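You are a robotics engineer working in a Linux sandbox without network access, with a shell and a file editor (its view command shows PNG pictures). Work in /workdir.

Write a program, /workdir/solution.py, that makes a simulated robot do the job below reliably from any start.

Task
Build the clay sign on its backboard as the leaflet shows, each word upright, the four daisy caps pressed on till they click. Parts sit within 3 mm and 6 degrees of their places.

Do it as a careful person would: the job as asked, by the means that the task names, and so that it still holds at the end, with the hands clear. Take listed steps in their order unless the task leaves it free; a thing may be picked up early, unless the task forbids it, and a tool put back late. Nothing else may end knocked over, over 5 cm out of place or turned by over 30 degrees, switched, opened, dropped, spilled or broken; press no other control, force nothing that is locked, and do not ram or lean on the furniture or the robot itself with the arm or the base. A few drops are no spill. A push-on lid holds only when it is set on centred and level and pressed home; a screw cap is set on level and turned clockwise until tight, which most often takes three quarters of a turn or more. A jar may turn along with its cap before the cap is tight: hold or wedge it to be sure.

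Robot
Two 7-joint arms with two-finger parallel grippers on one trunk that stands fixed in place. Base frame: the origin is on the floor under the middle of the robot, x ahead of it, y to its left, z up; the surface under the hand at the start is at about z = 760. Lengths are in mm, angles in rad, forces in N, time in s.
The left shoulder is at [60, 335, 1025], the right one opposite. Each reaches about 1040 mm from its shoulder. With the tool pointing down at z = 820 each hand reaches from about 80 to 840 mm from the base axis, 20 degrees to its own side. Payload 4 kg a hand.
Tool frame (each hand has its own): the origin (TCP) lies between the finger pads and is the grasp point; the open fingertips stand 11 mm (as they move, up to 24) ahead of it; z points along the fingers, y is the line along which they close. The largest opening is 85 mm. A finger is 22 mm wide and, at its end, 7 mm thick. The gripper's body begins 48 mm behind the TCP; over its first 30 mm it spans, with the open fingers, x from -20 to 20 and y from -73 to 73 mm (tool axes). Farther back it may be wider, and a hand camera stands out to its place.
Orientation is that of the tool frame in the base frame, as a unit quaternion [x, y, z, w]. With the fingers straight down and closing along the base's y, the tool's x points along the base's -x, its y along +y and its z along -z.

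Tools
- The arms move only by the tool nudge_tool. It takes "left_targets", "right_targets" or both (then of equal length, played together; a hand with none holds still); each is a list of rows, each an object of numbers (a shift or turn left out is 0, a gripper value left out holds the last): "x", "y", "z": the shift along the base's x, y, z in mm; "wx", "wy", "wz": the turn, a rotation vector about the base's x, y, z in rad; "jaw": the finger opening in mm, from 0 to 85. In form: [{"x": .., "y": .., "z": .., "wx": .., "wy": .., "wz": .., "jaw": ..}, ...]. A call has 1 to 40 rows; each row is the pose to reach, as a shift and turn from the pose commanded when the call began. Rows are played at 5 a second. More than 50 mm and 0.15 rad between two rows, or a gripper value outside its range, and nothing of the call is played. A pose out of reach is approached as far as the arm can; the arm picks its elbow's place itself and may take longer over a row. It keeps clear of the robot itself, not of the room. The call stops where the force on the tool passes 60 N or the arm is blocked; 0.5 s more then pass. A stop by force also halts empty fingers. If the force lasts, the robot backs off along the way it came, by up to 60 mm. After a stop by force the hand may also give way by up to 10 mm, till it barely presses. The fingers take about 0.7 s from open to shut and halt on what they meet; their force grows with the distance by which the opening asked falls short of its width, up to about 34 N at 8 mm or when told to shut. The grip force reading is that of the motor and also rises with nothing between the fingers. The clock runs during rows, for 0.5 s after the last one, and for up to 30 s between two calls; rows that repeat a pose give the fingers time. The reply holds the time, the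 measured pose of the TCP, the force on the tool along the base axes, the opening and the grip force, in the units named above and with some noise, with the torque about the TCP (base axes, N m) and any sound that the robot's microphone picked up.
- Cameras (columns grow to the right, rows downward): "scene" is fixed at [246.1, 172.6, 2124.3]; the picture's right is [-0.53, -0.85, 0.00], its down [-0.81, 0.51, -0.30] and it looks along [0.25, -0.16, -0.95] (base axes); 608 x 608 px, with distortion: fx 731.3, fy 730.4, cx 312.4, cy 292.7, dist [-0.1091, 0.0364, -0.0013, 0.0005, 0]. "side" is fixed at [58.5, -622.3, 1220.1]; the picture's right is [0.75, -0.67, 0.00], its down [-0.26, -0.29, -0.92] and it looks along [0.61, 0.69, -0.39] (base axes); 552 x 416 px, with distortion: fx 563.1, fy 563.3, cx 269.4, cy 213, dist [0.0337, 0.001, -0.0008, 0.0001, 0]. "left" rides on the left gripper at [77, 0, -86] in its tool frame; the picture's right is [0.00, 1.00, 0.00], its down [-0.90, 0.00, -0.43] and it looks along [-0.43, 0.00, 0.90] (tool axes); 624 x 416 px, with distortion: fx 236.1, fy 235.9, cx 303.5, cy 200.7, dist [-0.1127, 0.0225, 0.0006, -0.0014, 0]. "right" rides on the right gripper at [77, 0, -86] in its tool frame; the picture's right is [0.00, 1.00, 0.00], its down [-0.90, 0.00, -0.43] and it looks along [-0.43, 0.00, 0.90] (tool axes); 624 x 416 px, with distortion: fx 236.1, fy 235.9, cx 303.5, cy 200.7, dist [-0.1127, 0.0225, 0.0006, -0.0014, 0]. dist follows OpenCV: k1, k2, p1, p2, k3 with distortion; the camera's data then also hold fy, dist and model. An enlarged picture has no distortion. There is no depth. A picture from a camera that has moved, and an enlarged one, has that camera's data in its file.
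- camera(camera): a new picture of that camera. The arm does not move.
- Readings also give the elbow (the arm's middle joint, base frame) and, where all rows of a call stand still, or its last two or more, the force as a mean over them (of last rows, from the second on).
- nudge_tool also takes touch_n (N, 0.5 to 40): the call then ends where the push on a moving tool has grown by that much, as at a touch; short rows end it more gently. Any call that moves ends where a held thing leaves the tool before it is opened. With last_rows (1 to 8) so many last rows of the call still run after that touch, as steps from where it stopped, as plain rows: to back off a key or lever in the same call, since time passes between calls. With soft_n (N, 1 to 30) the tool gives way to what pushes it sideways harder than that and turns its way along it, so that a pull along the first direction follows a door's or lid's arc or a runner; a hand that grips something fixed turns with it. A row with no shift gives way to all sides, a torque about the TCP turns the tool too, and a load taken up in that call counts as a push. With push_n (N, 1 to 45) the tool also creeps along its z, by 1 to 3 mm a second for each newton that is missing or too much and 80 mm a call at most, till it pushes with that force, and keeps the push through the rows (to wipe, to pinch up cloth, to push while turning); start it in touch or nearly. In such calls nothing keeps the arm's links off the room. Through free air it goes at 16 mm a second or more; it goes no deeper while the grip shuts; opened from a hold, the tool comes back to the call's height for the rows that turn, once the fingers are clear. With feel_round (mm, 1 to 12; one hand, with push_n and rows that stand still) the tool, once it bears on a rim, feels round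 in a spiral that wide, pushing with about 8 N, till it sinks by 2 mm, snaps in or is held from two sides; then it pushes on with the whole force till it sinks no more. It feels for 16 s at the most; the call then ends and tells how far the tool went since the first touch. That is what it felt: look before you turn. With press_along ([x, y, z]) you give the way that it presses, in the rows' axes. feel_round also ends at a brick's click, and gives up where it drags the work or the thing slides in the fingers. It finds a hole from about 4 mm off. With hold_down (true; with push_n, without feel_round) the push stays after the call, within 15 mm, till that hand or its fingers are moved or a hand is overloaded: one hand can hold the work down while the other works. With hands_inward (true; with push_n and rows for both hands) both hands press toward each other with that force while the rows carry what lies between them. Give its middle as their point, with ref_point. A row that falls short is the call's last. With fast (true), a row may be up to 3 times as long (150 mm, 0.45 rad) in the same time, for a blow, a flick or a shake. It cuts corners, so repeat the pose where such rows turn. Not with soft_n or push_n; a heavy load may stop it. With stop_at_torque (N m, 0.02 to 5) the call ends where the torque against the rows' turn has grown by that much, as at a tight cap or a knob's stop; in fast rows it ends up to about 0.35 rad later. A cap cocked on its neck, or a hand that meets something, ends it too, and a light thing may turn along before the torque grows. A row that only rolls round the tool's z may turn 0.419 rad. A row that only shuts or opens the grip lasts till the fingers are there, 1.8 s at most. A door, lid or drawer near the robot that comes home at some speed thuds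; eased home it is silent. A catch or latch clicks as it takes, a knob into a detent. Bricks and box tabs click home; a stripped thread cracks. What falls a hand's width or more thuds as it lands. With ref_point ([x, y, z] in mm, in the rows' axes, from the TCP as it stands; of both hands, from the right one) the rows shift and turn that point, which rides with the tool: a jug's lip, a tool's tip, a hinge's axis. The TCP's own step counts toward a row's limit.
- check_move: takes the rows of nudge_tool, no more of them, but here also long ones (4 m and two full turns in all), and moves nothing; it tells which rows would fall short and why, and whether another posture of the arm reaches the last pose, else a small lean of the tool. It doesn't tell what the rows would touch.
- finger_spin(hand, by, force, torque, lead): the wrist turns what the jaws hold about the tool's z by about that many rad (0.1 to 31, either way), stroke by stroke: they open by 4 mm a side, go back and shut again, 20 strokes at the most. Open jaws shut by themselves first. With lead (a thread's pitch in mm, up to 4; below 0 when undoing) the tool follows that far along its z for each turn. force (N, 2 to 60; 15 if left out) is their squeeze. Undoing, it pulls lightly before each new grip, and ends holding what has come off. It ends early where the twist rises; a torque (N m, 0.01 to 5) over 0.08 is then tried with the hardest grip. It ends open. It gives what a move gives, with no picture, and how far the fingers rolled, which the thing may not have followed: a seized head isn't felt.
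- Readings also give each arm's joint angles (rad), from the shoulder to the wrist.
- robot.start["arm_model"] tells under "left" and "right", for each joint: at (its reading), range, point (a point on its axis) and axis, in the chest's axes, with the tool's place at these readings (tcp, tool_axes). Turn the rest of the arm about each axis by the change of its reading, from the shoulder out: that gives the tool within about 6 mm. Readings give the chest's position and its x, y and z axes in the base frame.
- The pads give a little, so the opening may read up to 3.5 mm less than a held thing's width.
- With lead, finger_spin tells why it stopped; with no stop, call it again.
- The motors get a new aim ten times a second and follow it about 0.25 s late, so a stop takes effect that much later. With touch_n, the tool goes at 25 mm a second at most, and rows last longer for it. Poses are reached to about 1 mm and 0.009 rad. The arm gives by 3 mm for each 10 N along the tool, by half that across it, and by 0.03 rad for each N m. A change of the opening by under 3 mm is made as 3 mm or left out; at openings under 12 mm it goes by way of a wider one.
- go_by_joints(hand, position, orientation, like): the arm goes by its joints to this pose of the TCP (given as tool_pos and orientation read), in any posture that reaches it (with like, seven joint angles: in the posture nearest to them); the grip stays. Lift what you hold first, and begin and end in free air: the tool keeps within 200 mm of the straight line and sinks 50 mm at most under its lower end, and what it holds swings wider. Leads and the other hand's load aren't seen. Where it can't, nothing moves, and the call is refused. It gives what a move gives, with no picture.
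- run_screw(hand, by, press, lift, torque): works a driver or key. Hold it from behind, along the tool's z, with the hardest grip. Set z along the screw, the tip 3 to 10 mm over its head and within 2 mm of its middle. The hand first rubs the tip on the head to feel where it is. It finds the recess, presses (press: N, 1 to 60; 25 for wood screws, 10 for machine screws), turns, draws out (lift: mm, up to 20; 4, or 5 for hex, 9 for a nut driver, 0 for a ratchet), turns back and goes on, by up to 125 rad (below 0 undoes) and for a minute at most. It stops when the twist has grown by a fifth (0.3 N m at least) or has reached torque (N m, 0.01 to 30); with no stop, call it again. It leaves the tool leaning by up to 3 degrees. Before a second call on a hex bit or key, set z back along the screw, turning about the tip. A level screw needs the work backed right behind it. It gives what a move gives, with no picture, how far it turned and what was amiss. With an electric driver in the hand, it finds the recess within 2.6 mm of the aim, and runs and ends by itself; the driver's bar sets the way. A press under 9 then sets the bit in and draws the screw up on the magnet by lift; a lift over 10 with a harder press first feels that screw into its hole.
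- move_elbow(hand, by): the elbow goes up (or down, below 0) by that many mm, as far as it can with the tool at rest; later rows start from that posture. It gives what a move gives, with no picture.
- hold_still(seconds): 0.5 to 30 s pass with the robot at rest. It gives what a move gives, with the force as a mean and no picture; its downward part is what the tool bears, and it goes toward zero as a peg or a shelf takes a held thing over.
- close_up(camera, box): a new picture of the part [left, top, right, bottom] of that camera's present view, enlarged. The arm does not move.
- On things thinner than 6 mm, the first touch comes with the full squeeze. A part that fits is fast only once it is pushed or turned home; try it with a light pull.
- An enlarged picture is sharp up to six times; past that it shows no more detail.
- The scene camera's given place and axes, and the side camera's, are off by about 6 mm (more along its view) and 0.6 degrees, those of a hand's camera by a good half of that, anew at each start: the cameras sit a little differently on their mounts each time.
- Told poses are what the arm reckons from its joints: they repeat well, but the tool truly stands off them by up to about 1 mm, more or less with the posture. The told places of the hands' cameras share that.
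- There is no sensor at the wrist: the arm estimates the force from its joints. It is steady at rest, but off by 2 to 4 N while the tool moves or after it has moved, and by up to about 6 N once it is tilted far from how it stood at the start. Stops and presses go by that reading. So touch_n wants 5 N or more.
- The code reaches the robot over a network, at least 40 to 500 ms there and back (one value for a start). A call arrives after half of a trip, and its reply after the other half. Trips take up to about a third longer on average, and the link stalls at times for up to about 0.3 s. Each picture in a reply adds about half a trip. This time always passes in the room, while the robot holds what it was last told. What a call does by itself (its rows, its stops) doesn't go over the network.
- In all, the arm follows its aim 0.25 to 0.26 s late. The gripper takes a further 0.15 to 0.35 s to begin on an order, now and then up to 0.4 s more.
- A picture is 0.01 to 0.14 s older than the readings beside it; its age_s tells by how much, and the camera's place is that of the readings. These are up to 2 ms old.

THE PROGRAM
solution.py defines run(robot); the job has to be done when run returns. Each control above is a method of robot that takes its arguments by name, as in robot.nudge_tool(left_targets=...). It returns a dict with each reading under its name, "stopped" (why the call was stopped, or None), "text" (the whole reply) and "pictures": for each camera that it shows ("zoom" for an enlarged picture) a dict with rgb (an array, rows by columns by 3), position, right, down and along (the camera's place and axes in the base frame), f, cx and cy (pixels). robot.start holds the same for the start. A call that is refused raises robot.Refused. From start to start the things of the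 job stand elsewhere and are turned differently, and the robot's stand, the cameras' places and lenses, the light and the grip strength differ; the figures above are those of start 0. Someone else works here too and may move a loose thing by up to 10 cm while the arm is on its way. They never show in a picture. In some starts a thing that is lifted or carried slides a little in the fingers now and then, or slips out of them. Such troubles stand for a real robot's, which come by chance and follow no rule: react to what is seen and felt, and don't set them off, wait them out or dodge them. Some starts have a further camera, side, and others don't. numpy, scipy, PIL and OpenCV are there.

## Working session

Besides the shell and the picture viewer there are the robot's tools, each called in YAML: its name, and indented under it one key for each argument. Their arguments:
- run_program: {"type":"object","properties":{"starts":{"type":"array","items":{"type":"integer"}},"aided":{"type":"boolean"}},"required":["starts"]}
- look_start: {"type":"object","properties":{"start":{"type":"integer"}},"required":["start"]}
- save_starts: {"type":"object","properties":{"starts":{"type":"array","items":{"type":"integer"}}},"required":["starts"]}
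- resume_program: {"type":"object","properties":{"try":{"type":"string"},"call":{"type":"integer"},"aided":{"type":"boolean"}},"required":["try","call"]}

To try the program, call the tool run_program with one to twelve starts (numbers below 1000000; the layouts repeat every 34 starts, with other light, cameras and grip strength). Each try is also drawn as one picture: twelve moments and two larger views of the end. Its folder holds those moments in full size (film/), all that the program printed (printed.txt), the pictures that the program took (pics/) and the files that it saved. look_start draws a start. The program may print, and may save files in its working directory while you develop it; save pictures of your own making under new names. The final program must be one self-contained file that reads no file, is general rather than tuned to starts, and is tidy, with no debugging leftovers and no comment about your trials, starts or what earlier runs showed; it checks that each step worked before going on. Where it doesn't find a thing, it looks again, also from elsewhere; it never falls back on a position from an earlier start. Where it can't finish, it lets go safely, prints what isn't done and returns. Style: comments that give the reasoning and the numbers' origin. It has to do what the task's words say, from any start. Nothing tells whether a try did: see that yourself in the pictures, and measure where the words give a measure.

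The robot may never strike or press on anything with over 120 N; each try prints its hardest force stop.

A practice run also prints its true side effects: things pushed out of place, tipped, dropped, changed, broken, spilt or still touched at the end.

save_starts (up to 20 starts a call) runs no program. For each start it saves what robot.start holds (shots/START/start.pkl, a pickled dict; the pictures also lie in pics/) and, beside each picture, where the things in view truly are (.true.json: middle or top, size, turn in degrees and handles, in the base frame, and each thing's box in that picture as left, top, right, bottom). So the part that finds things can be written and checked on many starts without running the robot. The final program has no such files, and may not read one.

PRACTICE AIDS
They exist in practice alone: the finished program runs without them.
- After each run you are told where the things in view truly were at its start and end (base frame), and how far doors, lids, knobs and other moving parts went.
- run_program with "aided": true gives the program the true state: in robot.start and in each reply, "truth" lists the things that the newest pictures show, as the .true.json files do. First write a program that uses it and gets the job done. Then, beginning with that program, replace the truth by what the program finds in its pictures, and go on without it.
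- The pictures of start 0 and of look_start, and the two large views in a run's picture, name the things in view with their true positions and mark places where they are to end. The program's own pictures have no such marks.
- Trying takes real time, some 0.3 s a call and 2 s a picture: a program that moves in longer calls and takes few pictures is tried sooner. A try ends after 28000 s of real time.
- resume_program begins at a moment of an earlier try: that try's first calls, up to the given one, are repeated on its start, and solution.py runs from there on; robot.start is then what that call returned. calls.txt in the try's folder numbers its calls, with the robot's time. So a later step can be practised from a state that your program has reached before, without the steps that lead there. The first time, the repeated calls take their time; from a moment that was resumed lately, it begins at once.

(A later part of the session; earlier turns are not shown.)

```bash
cd /workdir; ls -la dev; wc -l dev/*.py; cat dev/p0_head.py dev/p1_geom.py dev/p2_models.py
```

```text
total 128
drwxr-xr-x 2 agent agent  4096 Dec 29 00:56 .
drwxr-xr-x 7 agent agent  4096 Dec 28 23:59 ..
-rw-r--r-- 1 agent agent  1477 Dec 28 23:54 exp_base.py
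-rw-r--r-- 1 agent agent  1791 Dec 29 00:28 lib.py
-rw-r--r-- 1 agent agent   831 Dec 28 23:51 mont.py
-rw-r--r-- 1 agent agent   682 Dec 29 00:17 p0_head.py
-rw-r--r-- 1 agent agent  3742 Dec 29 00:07 p1_geom.py
-rw-r--r-- 1 agent agent 13844 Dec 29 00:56 p2_models.py
-rw-r--r-- 1 agent agent  2457 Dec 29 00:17 p3_grip.py
-rw-r--r-- 1 agent agent  8230 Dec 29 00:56 p4_vision.py
-rw-r--r-- 1 agent agent  8646 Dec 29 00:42 p5_scene.py
-rw-r--r-- 1 agent agent  7611 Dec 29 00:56 p6_parts.py
-rw-r--r-- 1 agent agent  8423 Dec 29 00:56 p7_arm.py
-rw-r--r-- 1 agent agent 13249 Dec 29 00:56 p8_bench.py
-rw-r--r-- 1 agent agent 11545 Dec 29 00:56 p9_plan.py
-rw-r--r-- 1 agent agent  1689 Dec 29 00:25 x_collect.py
-rw-r--r-- 1 agent agent  1722 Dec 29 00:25 z_spy.py
   24 dev/exp_base.py
   30 dev/lib.py
   14 dev/mont.py
   17 dev/p0_head.py
  109 dev/p1_geom.py
  288 dev/p2_models.py
   57 dev/p3_grip.py
  160 dev/p4_vision.py
  192 dev/p5_scene.py
  149 dev/p6_parts.py
  175 dev/p7_arm.py
  267 dev/p8_bench.py
  222 dev/p9_plan.py
   33 dev/x_collect.py
   34 dev/z_spy.py
 1771 total
"""Builds the clay sign: frame strips onto their pins, word tiles into the frame, caps on top.

Every part is found with the hand cameras by fitting its edges in several pictures.  A part
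that lies on its side or upside down, or out of reach of the hand that can reach its place,
is first turned or moved on the work board.  Each part is measured again in the fingers just
above its place, set down by touch, and looked at before the next one is fetched.

Lengths are in mm and angles in rad.  Poses are 4 x 4 matrices in the base frame unless a
name says otherwise.
"""
import functools
import itertools

import cv2
import numpy as np
from scipy.spatial.transform import Rotation


# ---------------------------------------------------------------------------------------------
# Poses and solids
# ---------------------------------------------------------------------------------------------

X, Y, Z = np.eye(3)
DEG = np.pi / 180


def unit(v):
    return v / np.maximum(np.linalg.norm(v, axis=-1, keepdims=True), 1e-9)


def turn(rotation_vector):
    return cv2.Rodrigues(np.asarray(rotation_vector, float))[0]


def turn_of(rotation):
    return Rotation.from_matrix(rotation).as_rotvec()


def angle_between(a, b):
    return np.arccos(np.clip(unit(a) @ unit(b), -1, 1))


def turn_onto(a, b):
    """The smallest rotation that takes direction a to direction b."""
    axis = np.cross(a, b)
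    if np.linalg.norm(axis) < 1e-9:
        axis = np.cross(a, X if abs(a[0]) < 0.9 else Y)
    return turn(unit(axis) * angle_between(a, b))


def pose(position=(0, 0, 0), rotation=np.eye(3)):
    matrix = np.eye(4)
    matrix[:3, :3], matrix[:3, 3] = rotation, position
    return matrix


def inverse(matrix):
    return pose(-matrix[:3, :3].T @ matrix[:3, 3], matrix[:3, :3].T)


def apply(matrix, points):
    return np.asarray(points, float) @ matrix[:3, :3].T + matrix[:3, 3]


def shifted(matrix, shift):
    return pose(matrix[:3, 3] + shift, matrix[:3, :3])


def twisted(matrix, twist):
    """The pose shifted by twist[:3] and turned about its own origin by twist[3:]."""
    return pose(matrix[:3, 3] + twist[:3], turn(twist[3:]) @ matrix[:3, :3])


def twist_between(a, b):
    return np.r_[b[:3, 3] - a[:3, 3], turn_of(b[:3, :3] @ a[:3, :3].T)]


def wrap(angle):
    return (angle + np.pi) % (2 * np.pi) - np.pi


class Solid:
    """A box, or a cylinder about its z, for clearance and line-of-sight tests."""

    def __init__(self, place, half, is_round=False):
        self.place, self.half, self.is_round = place, np.asarray(half, float), is_round

    @classmethod
    def between(cls, corner, opposite):
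        corner, opposite = np.asarray(corner, float), np.asarray(opposite, float)
        return cls(pose((corner + opposite) / 2), np.abs(opposite - corner) / 2)

    def moved(self, by):
        return Solid(by @ self.place, self.half, self.is_round)

    def local(self, points):
        return (points - self.place[:3, 3]) @ self.place[:3, :3]

    def distance(self, points):
        """Signed distance of points from the surface, below zero inside."""
        local = self.local(points)
        out = np.abs(local) - self.half
        if self.is_round:
            radial = np.hypot(local[..., 0], local[..., 1]) - self.half[0]
            out = np.stack([radial, out[..., 2]], -1)
        return np.linalg.norm(np.maximum(out, 0), axis=-1) + np.minimum(out.max(-1), 0)

    def hides(self, eye, points, margin=0.0):
        """Which of the points the solid, taken as a box, hides from the eye."""
        start = self.local(eye)
        ray = self.local(points) - start
        ray = np.where(np.abs(ray) < 1e-9, 1e-9, ray)
        low, high = (-self.half - margin - start) / ray, (self.half + margin - start) / ray
        enter, leave = np.minimum(low, high).max(-1), np.maximum(low, high).min(-1)
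        return (enter < leave) & (leave > 0) & (enter < 1)

    def surface(self, step):
        """Points on the surface, about step apart."""
        ticks = [np.linspace(-h, h, max(2, int(np.ceil(2 * h / step)) + 1)) for h in self.half]
        grid = np.stack(np.meshgrid(*ticks, indexing='ij'), -1).reshape(-1, 3)
        grid = grid[(np.abs(grid) > self.half - 1e-6).any(1)]
        if self.is_round:
            radius = np.maximum(np.hypot(grid[:, 0], grid[:, 1]), 1e-9)
            grid[:, :2] *= (np.abs(grid[:, :2]).max(1) / radius)[:, None]
        return apply(self.place, grid)


# ---------------------------------------------------------------------------------------------
# The things of the job.  Their sizes were measured in close-up pictures.
# ---------------------------------------------------------------------------------------------

# A picture is turned into four channels that hardly depend on exposure: log brightness, red
# over green, green over blue, and blue over red.  A cue weighs them so that the result rises
# on crossing an edge outward; a fifth entry of 1 accepts a step either way.
OFF_RED = (0, -3, 0, 0, 0)
OFF_DARK = (0.7, 0, 0, 0, 0)
OFF_GREY = (0.7, 0, 1.5, 0, 0)  # darker, but not yellow
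OFF_WHITE = (-1, 0, 0, 0, 0)
OFF_YELLOW = (0, 0, -2, 0, 0)
ONTO_MAT = (0.3, 0, 0, 4, 0)
OFF_MAT = (0, 0, 0, -3, 0)
CREASE = (1.3, 0, 0, 0, 1)
ANY_STEP = (1, 2, 2, 2, 1)


def edges(points, tangents, outward, cue):
    """Edge samples as rows of point, tangent, outward direction and cue."""
    rows = np.empty((len(points), 14))
    rows[:, :3], rows[:, 3:6], rows[:, 6:9], rows[:, 9:] = points, tangents, outward, cue
    return rows


def spaced(length, step):
    """Offsets from the middle of a length, about step apart and clear of its ends."""
    count = max(1, int(round(length / step)))
    return ((np.arange(count) + 0.5) / count - 0.5) * length


def spokes(count):
    angles = np.arange(count) * 2 * np.pi / count
    return np.c_[np.cos(angles), np.sin(angles), np.zeros(count)]


def dot(a, b):
    return (a * b).sum(-1)


def cross(a, b):
    """np.cross for the inner loops, where its overhead would dominate."""
    return a[..., [1, 2, 0]] * b[..., [2, 0, 1]] - a[..., [2, 0, 1]] * b[..., [1, 2, 0]]


class BoxEdges:
    """The twelve rounded edges of a box, as an eye sees them."""

    def __init__(self, half, rounding, step, centre=(0, 0, 0)):
        self.rounding = rounding
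        inner, axes, rows = np.asarray(half) - rounding, np.eye(3), []
        for k, sign_a, sign_b in itertools.product(range(3), (-1, 1), (-1, 1)):
            a, b = (k + 1) % 3, (k + 2) % 3
            for offset in spaced(2 * inner[k], min(step, inner[k] / 2)):
                point = (axes[k] * offset + axes[a] * sign_a * inner[a]
                         + axes[b] * sign_b * inner[b])
                rows.append([point + centre, axes[k], axes[a] * sign_a, axes[b] * sign_b])
        self.points, self.tangents, self.face_a, self.face_b = np.moveaxis(np.array(rows), 1, 0)

    def seen(self, eye, outline_cue, crease_cue=None):
        sight = unit(eye - self.points)
        facing_a, facing_b = dot(sight, self.face_a), dot(sight, self.face_b)
        corner = unit(self.face_a + self.face_b)
        across = unit(cross(sight, self.tangents))
        across *= np.sign(dot(across, corner))[:, None]
        rows = [edges(self.points + self.rounding * across, self.tangents, across,
                      outline_cue)[facing_a * facing_b < 0]]
        if crease_cue:
            # A face seen at a grazing angle is too narrow to tell its two edges apart.
            rows.append(edges(self.points + self.rounding * corner, self.tangents, across,
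                              crease_cue)[np.minimum(facing_a, facing_b) > 0.2])
        return np.vstack(rows)


def circle(centre, radius, cue, count):
    """Samples of a circle that lies square to z."""
    out = spokes(count)
    return edges(np.asarray(centre) + radius * out, cross(Z, out), out, cue)


class Turned:
    """The outline of a convex body turned about z, from its (radius, height) corners upward."""

    def __init__(self, profile, cue, count, step):
        profile = np.array(profile, float)
        run = np.diff(profile, axis=0)
        normals = np.vstack([(0, -1), unit(run[:, ::-1] * (1, -1)), (0, 1)])
        normals = normals[:, None, :1] * spokes(count) + normals[:, None, 1:] * Z
        self.below, self.above = normals[:-1].reshape(-1, 3), normals[1:].reshape(-1, 3)
        self.rims = np.vstack([circle(height * Z, radius, cue, count)
                               for radius, height in profile])
        self.rims[:, 6:9] = unit(self.below + self.above)
        self.cue, self.radius = cue, profile[:, 0].max()
        low, high = profile[profile[:, 0] == self.radius, 1]
        self.axis = np.outer(spaced(high - low, step) + (low + high) / 2, Z)

    def seen(self, eye):
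        sight = eye - self.rims[:, :3]
        rows = [self.rims[dot(sight, self.below) * dot(sight, self.above) < 0]]
        if abs(unit(eye)[2]) < 0.97:
            flank = unit(cross(Z, eye))
            rows += [edges(self.axis + self.radius * side, Z, side, self.cue)
                     for side in (flank, -flank)]
        return np.vstack(rows)


class Strip:
    """A frame strip: x along it, z along its two through-holes.  Either face may be up."""
    WIDTH, THICKNESS, HOLE_RADIUS = 14.0, 9.0, 3.0

    def __init__(self, name, length, hole_offset, step):
        self.name, self.hole_offset = name, hole_offset
        self.half = np.array([length, self.WIDTH, self.THICKNESS]) / 2
        self.solid = Solid(pose(), self.half)
        self.symmetries = [pose()] + [pose(rotation=turn(axis * np.pi)) for axis in (X, Y, Z)]
        self.box = BoxEdges(self.half, 0.3, step)
        self.holes = {face: np.vstack([circle((end * hole_offset, 0, face * self.half[2]),
                                              self.HOLE_RADIUS, OFF_DARK, 12)
                                       for end in (-1, 1)]) for face in (-1, 1)}

    def seen(self, eye):
        rows = [self.box.seen(eye, OFF_RED, CREASE)]
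        for face, holes in self.holes.items():
            rows.append(holes[unit(eye - holes[:, :3])[:, 2] * face > 0.3])
        return np.vstack(rows)


class Tile:
    """A word tile: x to the word's right, y to its top, strokes raised on the z face."""
    # The strokes of one tree character, in units of half its width and height.
    TREE = np.array([[(0, 0.98), (0, -0.98)], [(-0.92, 0.385), (0.92, 0.445)],
                     [(-0.07, 0.3), (-0.41, -0.26)], [(-0.41, -0.26), (-0.92, -0.66)],
                     [(0.07, 0.3), (0.41, -0.26)], [(0.41, -0.26), (0.92, -0.66)]])
    SIDE, THICKNESS, RELIEF = 55.4, 14.4, 1.6

    def __init__(self, name, stroke_radius, trees):
        """trees: middle and half sizes (x, y, width, height) of each tree in the word."""
        self.name, self.stroke_radius = name, stroke_radius
        self.half = np.array([self.SIDE, self.SIDE, self.THICKNESS]) / 2
        self.solid = Solid(pose(Z * self.RELIEF / 2), self.half + Z * self.RELIEF / 2)
        self.symmetries = [pose()]
        self.box = BoxEdges(self.half, 0.8, 5)
        self.strokes = np.vstack([self.TREE * tree[2:] + tree[:2] for tree in trees])
        rows = []
        for index, (start, end) in enumerate(self.strokes):
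            along = np.r_[unit(end - start), 0]
            others = np.delete(self.strokes, index, 0)
            for offset, side in itertools.product(spaced(np.linalg.norm(end - start), 4), (-1, 1)):
                point = np.r_[(start + end) / 2, self.half[2]] + along * offset
                out = side * cross(Z, along)
                # Where strokes meet there is no edge.
                if self.stroke_distance(point[:2] + out[:2] * stroke_radius,
                                        others) > stroke_radius + 0.8:
                    rows.append([point, along, out])
        self.points, self.tangents, self.outward = np.moveaxis(np.array(rows), 1, 0)

    @staticmethod
    def stroke_distance(points, strokes):
        start, run = strokes[:, 0], strokes[:, 1] - strokes[:, 0]
        offset = points[..., None, :] - start
        share = np.clip(dot(offset, run) / dot(run, run), 0, 1)
        return np.linalg.norm(offset - share[..., None] * run, axis=-1).min(-1)

    def seen(self, eye):
        sight = unit(eye - self.points)
        across = unit(cross(sight, self.tangents))
        across *= np.sign(dot(across, self.outward))[:, None]
        # A stroke is a half-sunk rod: its near edge is the line where it meets the tile.
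        across = np.where(across[:, 2:] < 0, self.outward, across)
        strokes = edges(self.points + self.stroke_radius * across, self.tangents, across, OFF_DARK)
        return np.vstack([self.box.seen(eye, ANY_STEP, CREASE), strokes[sight[:, 2] > 0.4]])


class Cap:
    """A daisy cap: z along its bore, toward the daisy; the origin is its body's middle."""
    name = 'daisy cap'
    RADIUS, BODY, RELIEF, CHAMFER = 9.1, 10.5, 2.5, 0.5
    PETALS = (7.2, 7.3)  # the radius and height of the ring of petals, where it stands out most
    EYE_RADIUS, EYE_HEIGHT, BORE_RADIUS, BORE_DEPTH = 2.8, 7.4, 2.7, 0.3

    def __init__(self):
        self.half = np.array([self.RADIUS, self.RADIUS, self.BODY / 2])
        self.solid = Solid(pose(Z * self.RELIEF / 2), self.half + Z * self.RELIEF / 2, True)
        self.symmetries = [pose(rotation=turn(Z * yaw * DEG)) for yaw in range(0, 360, 15)]
        top, face = self.half[2], self.RADIUS - self.CHAMFER
        self.outline = Turned([(face, -top), (self.RADIUS, self.CHAMFER - top),
                               (self.RADIUS, top), self.PETALS], OFF_WHITE, 32, 1.5)
        self.daisy_eye = circle(self.EYE_HEIGHT * Z, self.EYE_RADIUS, OFF_YELLOW, 20)
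        self.bore = circle((self.BORE_DEPTH - top) * Z, self.BORE_RADIUS, OFF_GREY, 16)
        self.rims = {1: circle(top * Z, self.RADIUS, CREASE, 32),
                     -1: circle((self.CHAMFER / 2 - top) * Z, (face + self.RADIUS) / 2, CREASE, 32)}

    def seen(self, eye):
        facing = unit(eye)[2]
        rows = [self.outline.seen(eye)]
        if facing > 0.3:
            rows.append(self.daisy_eye)
        if facing < -0.35:
            rows.append(self.bore)
        if abs(facing) > 0.2:
            rim = self.rims[np.sign(facing)]
            rows.append(rim[dot(unit(eye - rim[:, :3]), rim[:, 6:9]) > 0.2])
        return np.vstack(rows)


class Backboard:
    """The sign's frame: origin in the middle of its face, y toward the hangers, z up."""
    half = np.array([127.2, 55.6, 6.0])
    HANGER_X, HANGER_SIDE = 89.0, 18.0
    PITCH, ROW, SHORT_ROW = 71.5, 36.0, 17.0
    PIN_RADIUS, PIN_CHAMFER, TALL_PIN, SHORT_PIN = 2.0, 0.8, 17.0, 8.4

    def __init__(self):
        self.box = BoxEdges(self.half, 1.0, 8, -self.half[2] * Z)
        self.columns = self.PITCH * np.array([-1.5, -0.5, 0.5, 1.5])
        self.pins = [(x, y * self.ROW, self.TALL_PIN) for x in self.columns[[0, 3]]
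                     for y in (-1, 1)]
        self.pins += [(x, y * self.SHORT_ROW, self.SHORT_PIN) for x in self.columns
                      for y in (-1, 1)]
        self.pin_outlines = {height: Turned([(self.PIN_RADIUS, 0),
                                             (self.PIN_RADIUS, height - self.PIN_CHAMFER)],
                                            OFF_YELLOW, 12, 3)
                             for height in (self.TALL_PIN, self.SHORT_PIN)}
        self.hangers = [Solid(pose((x, self.half[1] + self.HANGER_SIDE / 2, -10.5)),
                              (self.HANGER_SIDE / 2 + 1,) * 2 + (1.5,))
                        for x in (-self.HANGER_X, self.HANGER_X)]
        self.solids = [Solid(pose(-self.half[2] * Z), self.half)] + self.hangers + [
            Solid(pose((x, y, height / 2)), (self.PIN_RADIUS,) * 2 + (height / 2,), True)
            for x, y, height in self.pins]

    def seen(self, eye):
        outline = self.box.seen(eye, ONTO_MAT)
        at_hanger = (outline[:, 1] > 0) & (np.abs(np.abs(outline[:, 0]) - self.HANGER_X) < 12)
        rows = [outline[~at_hanger]]
        for x, y, height in self.pins:
            rows.append(self.pin_outlines[height].seen(eye - (x, y, 0)))
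            rows[-1][:, :2] += x, y
        return np.vstack(rows)


class Mat:
    """The work board: origin in the middle of its face, x along its length."""
    half = np.array([300.0, 150.0, 4.5])
    RIM = 4.5  # the bare wood that shows round the blue-grey cover

    def __init__(self):
        self.solid = Solid(pose(-self.half[2] * Z), self.half)
        rows = []
        for k, sign in itertools.product((0, 1), (-1, 1)):
            along, out = np.eye(3)[k], sign * np.eye(3)[1 - k]
            line = np.outer(spaced(2 * self.half[k] - 20, 10), along)
            rows.append(edges(line + out * (self.half[1 - k] - self.RIM), along, out, OFF_MAT))
        self.cover = np.vstack(rows)

    def seen(self, eye):
        return self.cover


class Leaflet:
    """The standing leaflet: origin in the middle of its foot, y away from the reader."""
    WIDTH, HEIGHT, LEAN = 420.0, 297.0, 27 * DEG

    def __init__(self):
        lean = turn(-X * self.LEAN)
        self.face = lean @ -Y
        self.solid = Solid(pose(lean @ (0, 20, self.HEIGHT / 2), lean),
                           (self.WIDTH / 2, 20, self.HEIGHT / 2))
        up = lean @ Z
        # The card is thick, so its white face ends about 4 mm above the table.
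        rows = [edges(np.outer(spaced(self.WIDTH, 10), X) + 4 * up, X, -up, OFF_WHITE)]
        rows += [edges(np.outer(spaced(120, 10) + 60, up) + side * self.WIDTH / 2, up, side,
                       OFF_WHITE) for side in (-X, X)]
        self.border = np.vstack(rows)

    def seen(self, eye):
        return self.border


MAT, BACKBOARD, LEAFLET, CAP = Mat(), Backboard(), Leaflet(), Cap()
LONG_STRIP = Strip('long frame strip', 229.0, 1.5 * Backboard.PITCH, 7)
SHORT_STRIP = Strip('short frame strip', 56.0, Backboard.SHORT_ROW, 3.5)
# In the leaflet's order, which is also left to right: one tree, two trees, three trees.
TILES = [Tile('one-tree tile', 1.8, [(0, 0, 22, 22)]),
         Tile('two-tree tile', 1.35, [(-11.5, 0, 10.9, 22), (11.5, 0, 10.9, 22)]),
         Tile('three-tree tile', 1.2, [(0, 11.5, 15.3, 10.8), (-11.5, -11.5, 10.9, 10.8),
                                       (11.5, -11.5, 10.9, 10.8)])]
```

```bash
cd /workdir; cat dev/p3_grip.py dev/p4_vision.py
```

```text
# ---------------------------------------------------------------------------------------------
# The gripper's shape, in the tool frame
# ---------------------------------------------------------------------------------------------

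PAD_HALF_WIDTH, PAD_THICKNESS, WIDEST = 11.0, 7.5, 85.0
FINGERS_DOWN = np.diag([-1.0, 1.0, -1.0])


def fingertip(gap):
    """How far the fingertips stand ahead of the TCP: they swing on a 57 mm link.

    The constants come from touching a flat top at openings from 0 to 85 mm.
    """
    return np.sqrt(57.15 ** 2 - ((gap - 12) / 2) ** 2) - 32.8


def finger_solids(gap, opened=None):
    """Pad, pad's back and knuckle of both fingers; with opened, all they sweep in opening."""
    tip, inner, outer = fingertip(gap), gap / 2, max(gap, opened or 0) / 2 + PAD_THICKNESS
    return [Solid.between((-width, side * inner, tip - back), (width, side * reach, tip - front))
            for width, reach, front, back in ((PAD_HALF_WIDTH, outer, 0, 38),
                                              (8, outer + 6, 11, 38), (14, outer + 20, 36, 62))
            for side in (-1, 1)]


LINKS = Solid.between((-20, -73, -78), (20, 73, -44))
PALM = Solid.between((-38, -65, -145), (38, 65, -78))
HAND_CAMERA = Solid.between((38, -26, -128), (103, 26, -68))
WRIST = Solid(pose((0, 0, -250)), (60, 60, 105), True)

HAND_POINTS = np.vstack([solid.surface(18) for solid in (LINKS, PALM, HAND_CAMERA)]
                        + [WRIST.surface(40)])


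@functools.lru_cache(maxsize=None)
def gripper_points(gap, opened=None):
    """Points on the gripper's outside, close enough near the tips that no pin slips between."""
    solids = finger_solids(gap, opened)
    pads = np.vstack([solid.surface(2.8) for solid in solids[:2]])
    return np.vstack([pads[pads[:, 2] > fingertip(gap) - 14], HAND_POINTS]
                     + [solid.surface(8) for solid in solids])


def clearance(points, solids, enough=15.0):
    """The least distance from the points to the solids, counted up to enough."""
    least = enough
    low, high = points.min(0), points.max(0)
    for solid in solids:
        extent = np.abs(solid.place[:3, :3]) @ solid.half + least
        centre = solid.place[:3, 3]
        if (centre - extent < high).all() and (centre + extent > low).all():
            near = points[points[:, 2] < centre[2] + extent[2]]
            if len(near):
                least = min(least, solid.distance(near).min())
    return least


# ---------------------------------------------------------------------------------------------
# Pictures, and fitting a thing's edges to them
# ---------------------------------------------------------------------------------------------

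class View:
    """A picture with its camera's place.  tool and gap tell where the own fingers are in it."""

    def __init__(self, picture, tool, gap, correction=np.eye(4)):
        self.told = pose(picture['position'], Rotation.from_matrix(
            np.c_[picture['right'], picture['down'], picture['along']]).as_matrix())
        self.camera = self.told @ correction
        self.focal = np.array([picture['f'], picture.get('fy', picture['f'])])
        self.centre = np.array([picture['cx'], picture['cy']])
        self.distortion = picture.get('dist')
        self.rgb = np.asarray(picture['rgb'], np.float32)
        self.size = np.array(self.rgb.shape[1::-1])
        self.tool = tool
        self.cover = None  # the channels of the work board's cover in this picture
        self.gripper = [solid.moved(tool) for solid in finger_solids(gap) + [LINKS]]
        red, green, blue = np.moveaxis(cv2.GaussianBlur(self.rgb, (0, 0), 0.6), 2, 0)
        # The added constants keep the grain of dark areas from looking like colour.
        self.channels = np.dstack([np.log((red + green + blue) / 3 + 15),
                                   (red - green) / (red + green + 25),
                                   (green - blue) / (green + blue + 25),
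                                   (blue - red) / (blue + red + 25)])

    @property
    def eye(self):
        return self.camera[:3, 3]

    def project(self, points):
        local = (points - self.eye) @ self.camera[:3, :3]
        flat = local[..., :2] / np.maximum(local[..., 2:], 1e-3)
        if self.distortion is not None:
            square = dot(flat, flat)[..., None]
            flat = flat * (1 + self.distortion[0] * square + self.distortion[1] * square ** 2)
        return flat * self.focal + self.centre

    def ray(self, pixel):
        """The line of sight through a pixel of an undistorted picture."""
        return unit(self.camera[:3, :3] @ np.r_[(pixel - self.centre) / self.focal, 1])

    def shows(self, points, hidden_by=(), margin=0.7):
        pixels = self.project(points)
        shown = ((pixels > 2) & (pixels < self.size - 3)).all(-1)
        for solid in itertools.chain(self.gripper, hidden_by):
            shown &= ~solid.hides(self.eye, points, margin)
        return shown

    def sample(self, image, points):
        """The image's values where a 2-D array of points appears."""
        pixels = np.clip(self.project(points), -1e4, 1e4).astype(np.float32)
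        return cv2.remap(image, pixels, None, cv2.INTER_LINEAR, borderMode=cv2.BORDER_REPLICATE)


FULL_CONTRAST = 0.12  # a step in a cue that counts as a sure edge; grain stays under a third


def match_edges(model, place, view, reach, hidden_by):
    """Looks across each visible edge sample, up to reach, for the step that its cue describes.

    Returns the samples, the directions searched, the offsets found, how sure each is (0 to 1),
    and the size of a pixel at each sample.
    """
    rows = model.seen((view.eye - place[:3, 3]) @ place[:3, :3])
    points = apply(place, rows[:, :3])
    shown = view.shows(points, hidden_by)
    rows, points = rows[shown], points[shown]
    if not len(rows):
        return points, points, np.zeros(0), np.zeros(0), np.zeros(0)
    sight = points - view.eye
    across = unit(cross(sight, rows[:, 3:6] @ place[:3, :3].T))
    across *= np.sign(dot(across, rows[:, 6:9] @ place[:3, :3].T))[:, None]
    pixel = (sight @ view.camera[:3, 2]) / view.focal[0]
    step = max(reach / 10, 0.8 * float(np.median(pixel)))
    count = int(np.ceil(reach / step)) + 2
    offsets = np.arange(-count, count + 1) * step
    profile = view.sample(view.channels, points[:, None] + across[:, None] * offsets[:, None])
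    change = (profile[:, 2:] - profile[:, :-2]) * rows[:, None, 9:13]
    rise = np.where(rows[:, 13:], np.sqrt(dot(change, change)), change.sum(-1))
    middle = rise[:, 1:-1]
    peaks = np.where((middle >= rise[:, :-2]) & (middle >= rise[:, 2:]), np.maximum(middle, 0), 0)
    # A near step wins over a far one unless that is much stronger.
    best = (np.sqrt(peaks) * np.exp(-0.5 * (offsets[2:-2] / reach) ** 2)).argmax(1)
    index = np.arange(len(rows))
    before, peak, after = (rise[index, best + k] for k in range(3))
    fraction = np.clip((before - after) / (2 * np.minimum(before - 2 * peak + after, -1e-6)),
                       -0.5, 0.5)
    sure = np.clip(peaks[index, best] / FULL_CONTRAST, 0, 1)
    return points, across, offsets[2:-2][best] + fraction * step, sure, pixel


def edge_equations(match, reach, centre):
    """Weighted equations for a twist about centre that lays the samples on the steps found."""
    points, across, offsets, sure, pixel = match
    # Neighbouring samples share their errors, so each counts as no better than 0.25 mm.
    weight = sure / np.hypot(0.25, pixel) / np.sqrt(1 + (offsets / (0.4 * reach)) ** 2)
    return np.c_[across, cross(points - centre, across)] * weight[:, None], offsets * weight


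# Spreads (mm, rad) within which a fit may move a pose: three shifts, then three turns.
FREE = np.array([20, 20, 20, 0.7, 0.7, 0.7])
ON_ITS_LEVEL = np.array([20, 20, 0.01, 1e-4, 1e-4, 0.7])
FIXED = np.full(6, 1e-4)
# Search ranges (mm) of a fit's successive rounds.
COARSE, FINE = (4, 3, 2, 1.5, 1, 0.7), (1.5, 1, 0.7, 0.6)


def fit(model, place, views, reaches=COARSE, spread=FREE, hidden_by=(), expected=None,
        axes=np.eye(3)):
    """Refines a pose by its edges.  Returns it with the share of edges that the views confirm.

    The pose is held to the expected one, or else the given one, by spreads along the axes.
    """
    expected = place if expected is None else expected
    both = np.kron(np.eye(2), axes)
    stiffness = both @ np.diag(np.asarray(spread) ** -2.0) @ both.T
    agreement = np.zeros(1)
    for reach in reaches:
        matches = [match_edges(model, place, view, reach, hidden_by) for view in views]
        match = [np.concatenate(column) for column in zip(*matches)]
        if len(match[0]) < 12:
            return place, 0.0
        left, right = edge_equations(match, reach, place[:3, 3])
        twist = np.linalg.solve(left.T @ left + stiffness,
                                left.T @ right + stiffness @ twist_between(place, expected))
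        place = twisted(place, twist)
        points, across, offsets, sure, pixel = match
        agreement = sure * np.exp(-0.5 * (offsets / np.hypot(0.4, pixel)) ** 2)
    return place, float(agreement.mean())


def calibrate(views, board, hidden_by=()):
    """Finds how the camera truly sits on the hand, from views of the backboard.

    The board's height, known by touch, and its level fix what turns about the vertical leave
    open.  Each view gets a small correction of its own for the arm's error in that posture.
    Returns the camera's correction and the board's pose.
    """
    spread = np.r_[[20, 20, 0.1, 5e-4, 5e-4, 0.5], [4] * 3, [0.01] * 3,
                   np.tile([0.3] * 3 + [7e-4] * 3, len(views))]
    state = np.zeros(len(spread))
    for reach in (7, 6, 5, 4, 3, 2, 1.5, 1, 0.7, 0.7):
        place, correction = twisted(board, state[:6]), twisted(pose(), state[6:12])
        normal, target = np.diag(spread ** -2.0), -state / spread ** 2
        for index, view in enumerate(views):
            own = slice(12 + 6 * index, 18 + 6 * index)
            view.camera = twisted(view.told @ correction, state[own])
            match = match_edges(BACKBOARD, place, view, reach, hidden_by)
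            on_board, right = edge_equations(match, reach, place[:3, 3])
            on_camera = -edge_equations(match, reach, view.eye)[0]
            left = np.zeros((len(right), len(state)))
            left[:, :6], left[:, own] = on_board, on_camera
            left[:, 6:12] = on_camera @ np.kron(np.eye(2), view.told[:3, :3])
            normal += left.T @ left
            target += left.T @ right
        state += np.linalg.solve(normal, target)
    return twisted(pose(), state[6:12]), twisted(board, state[:6])
```

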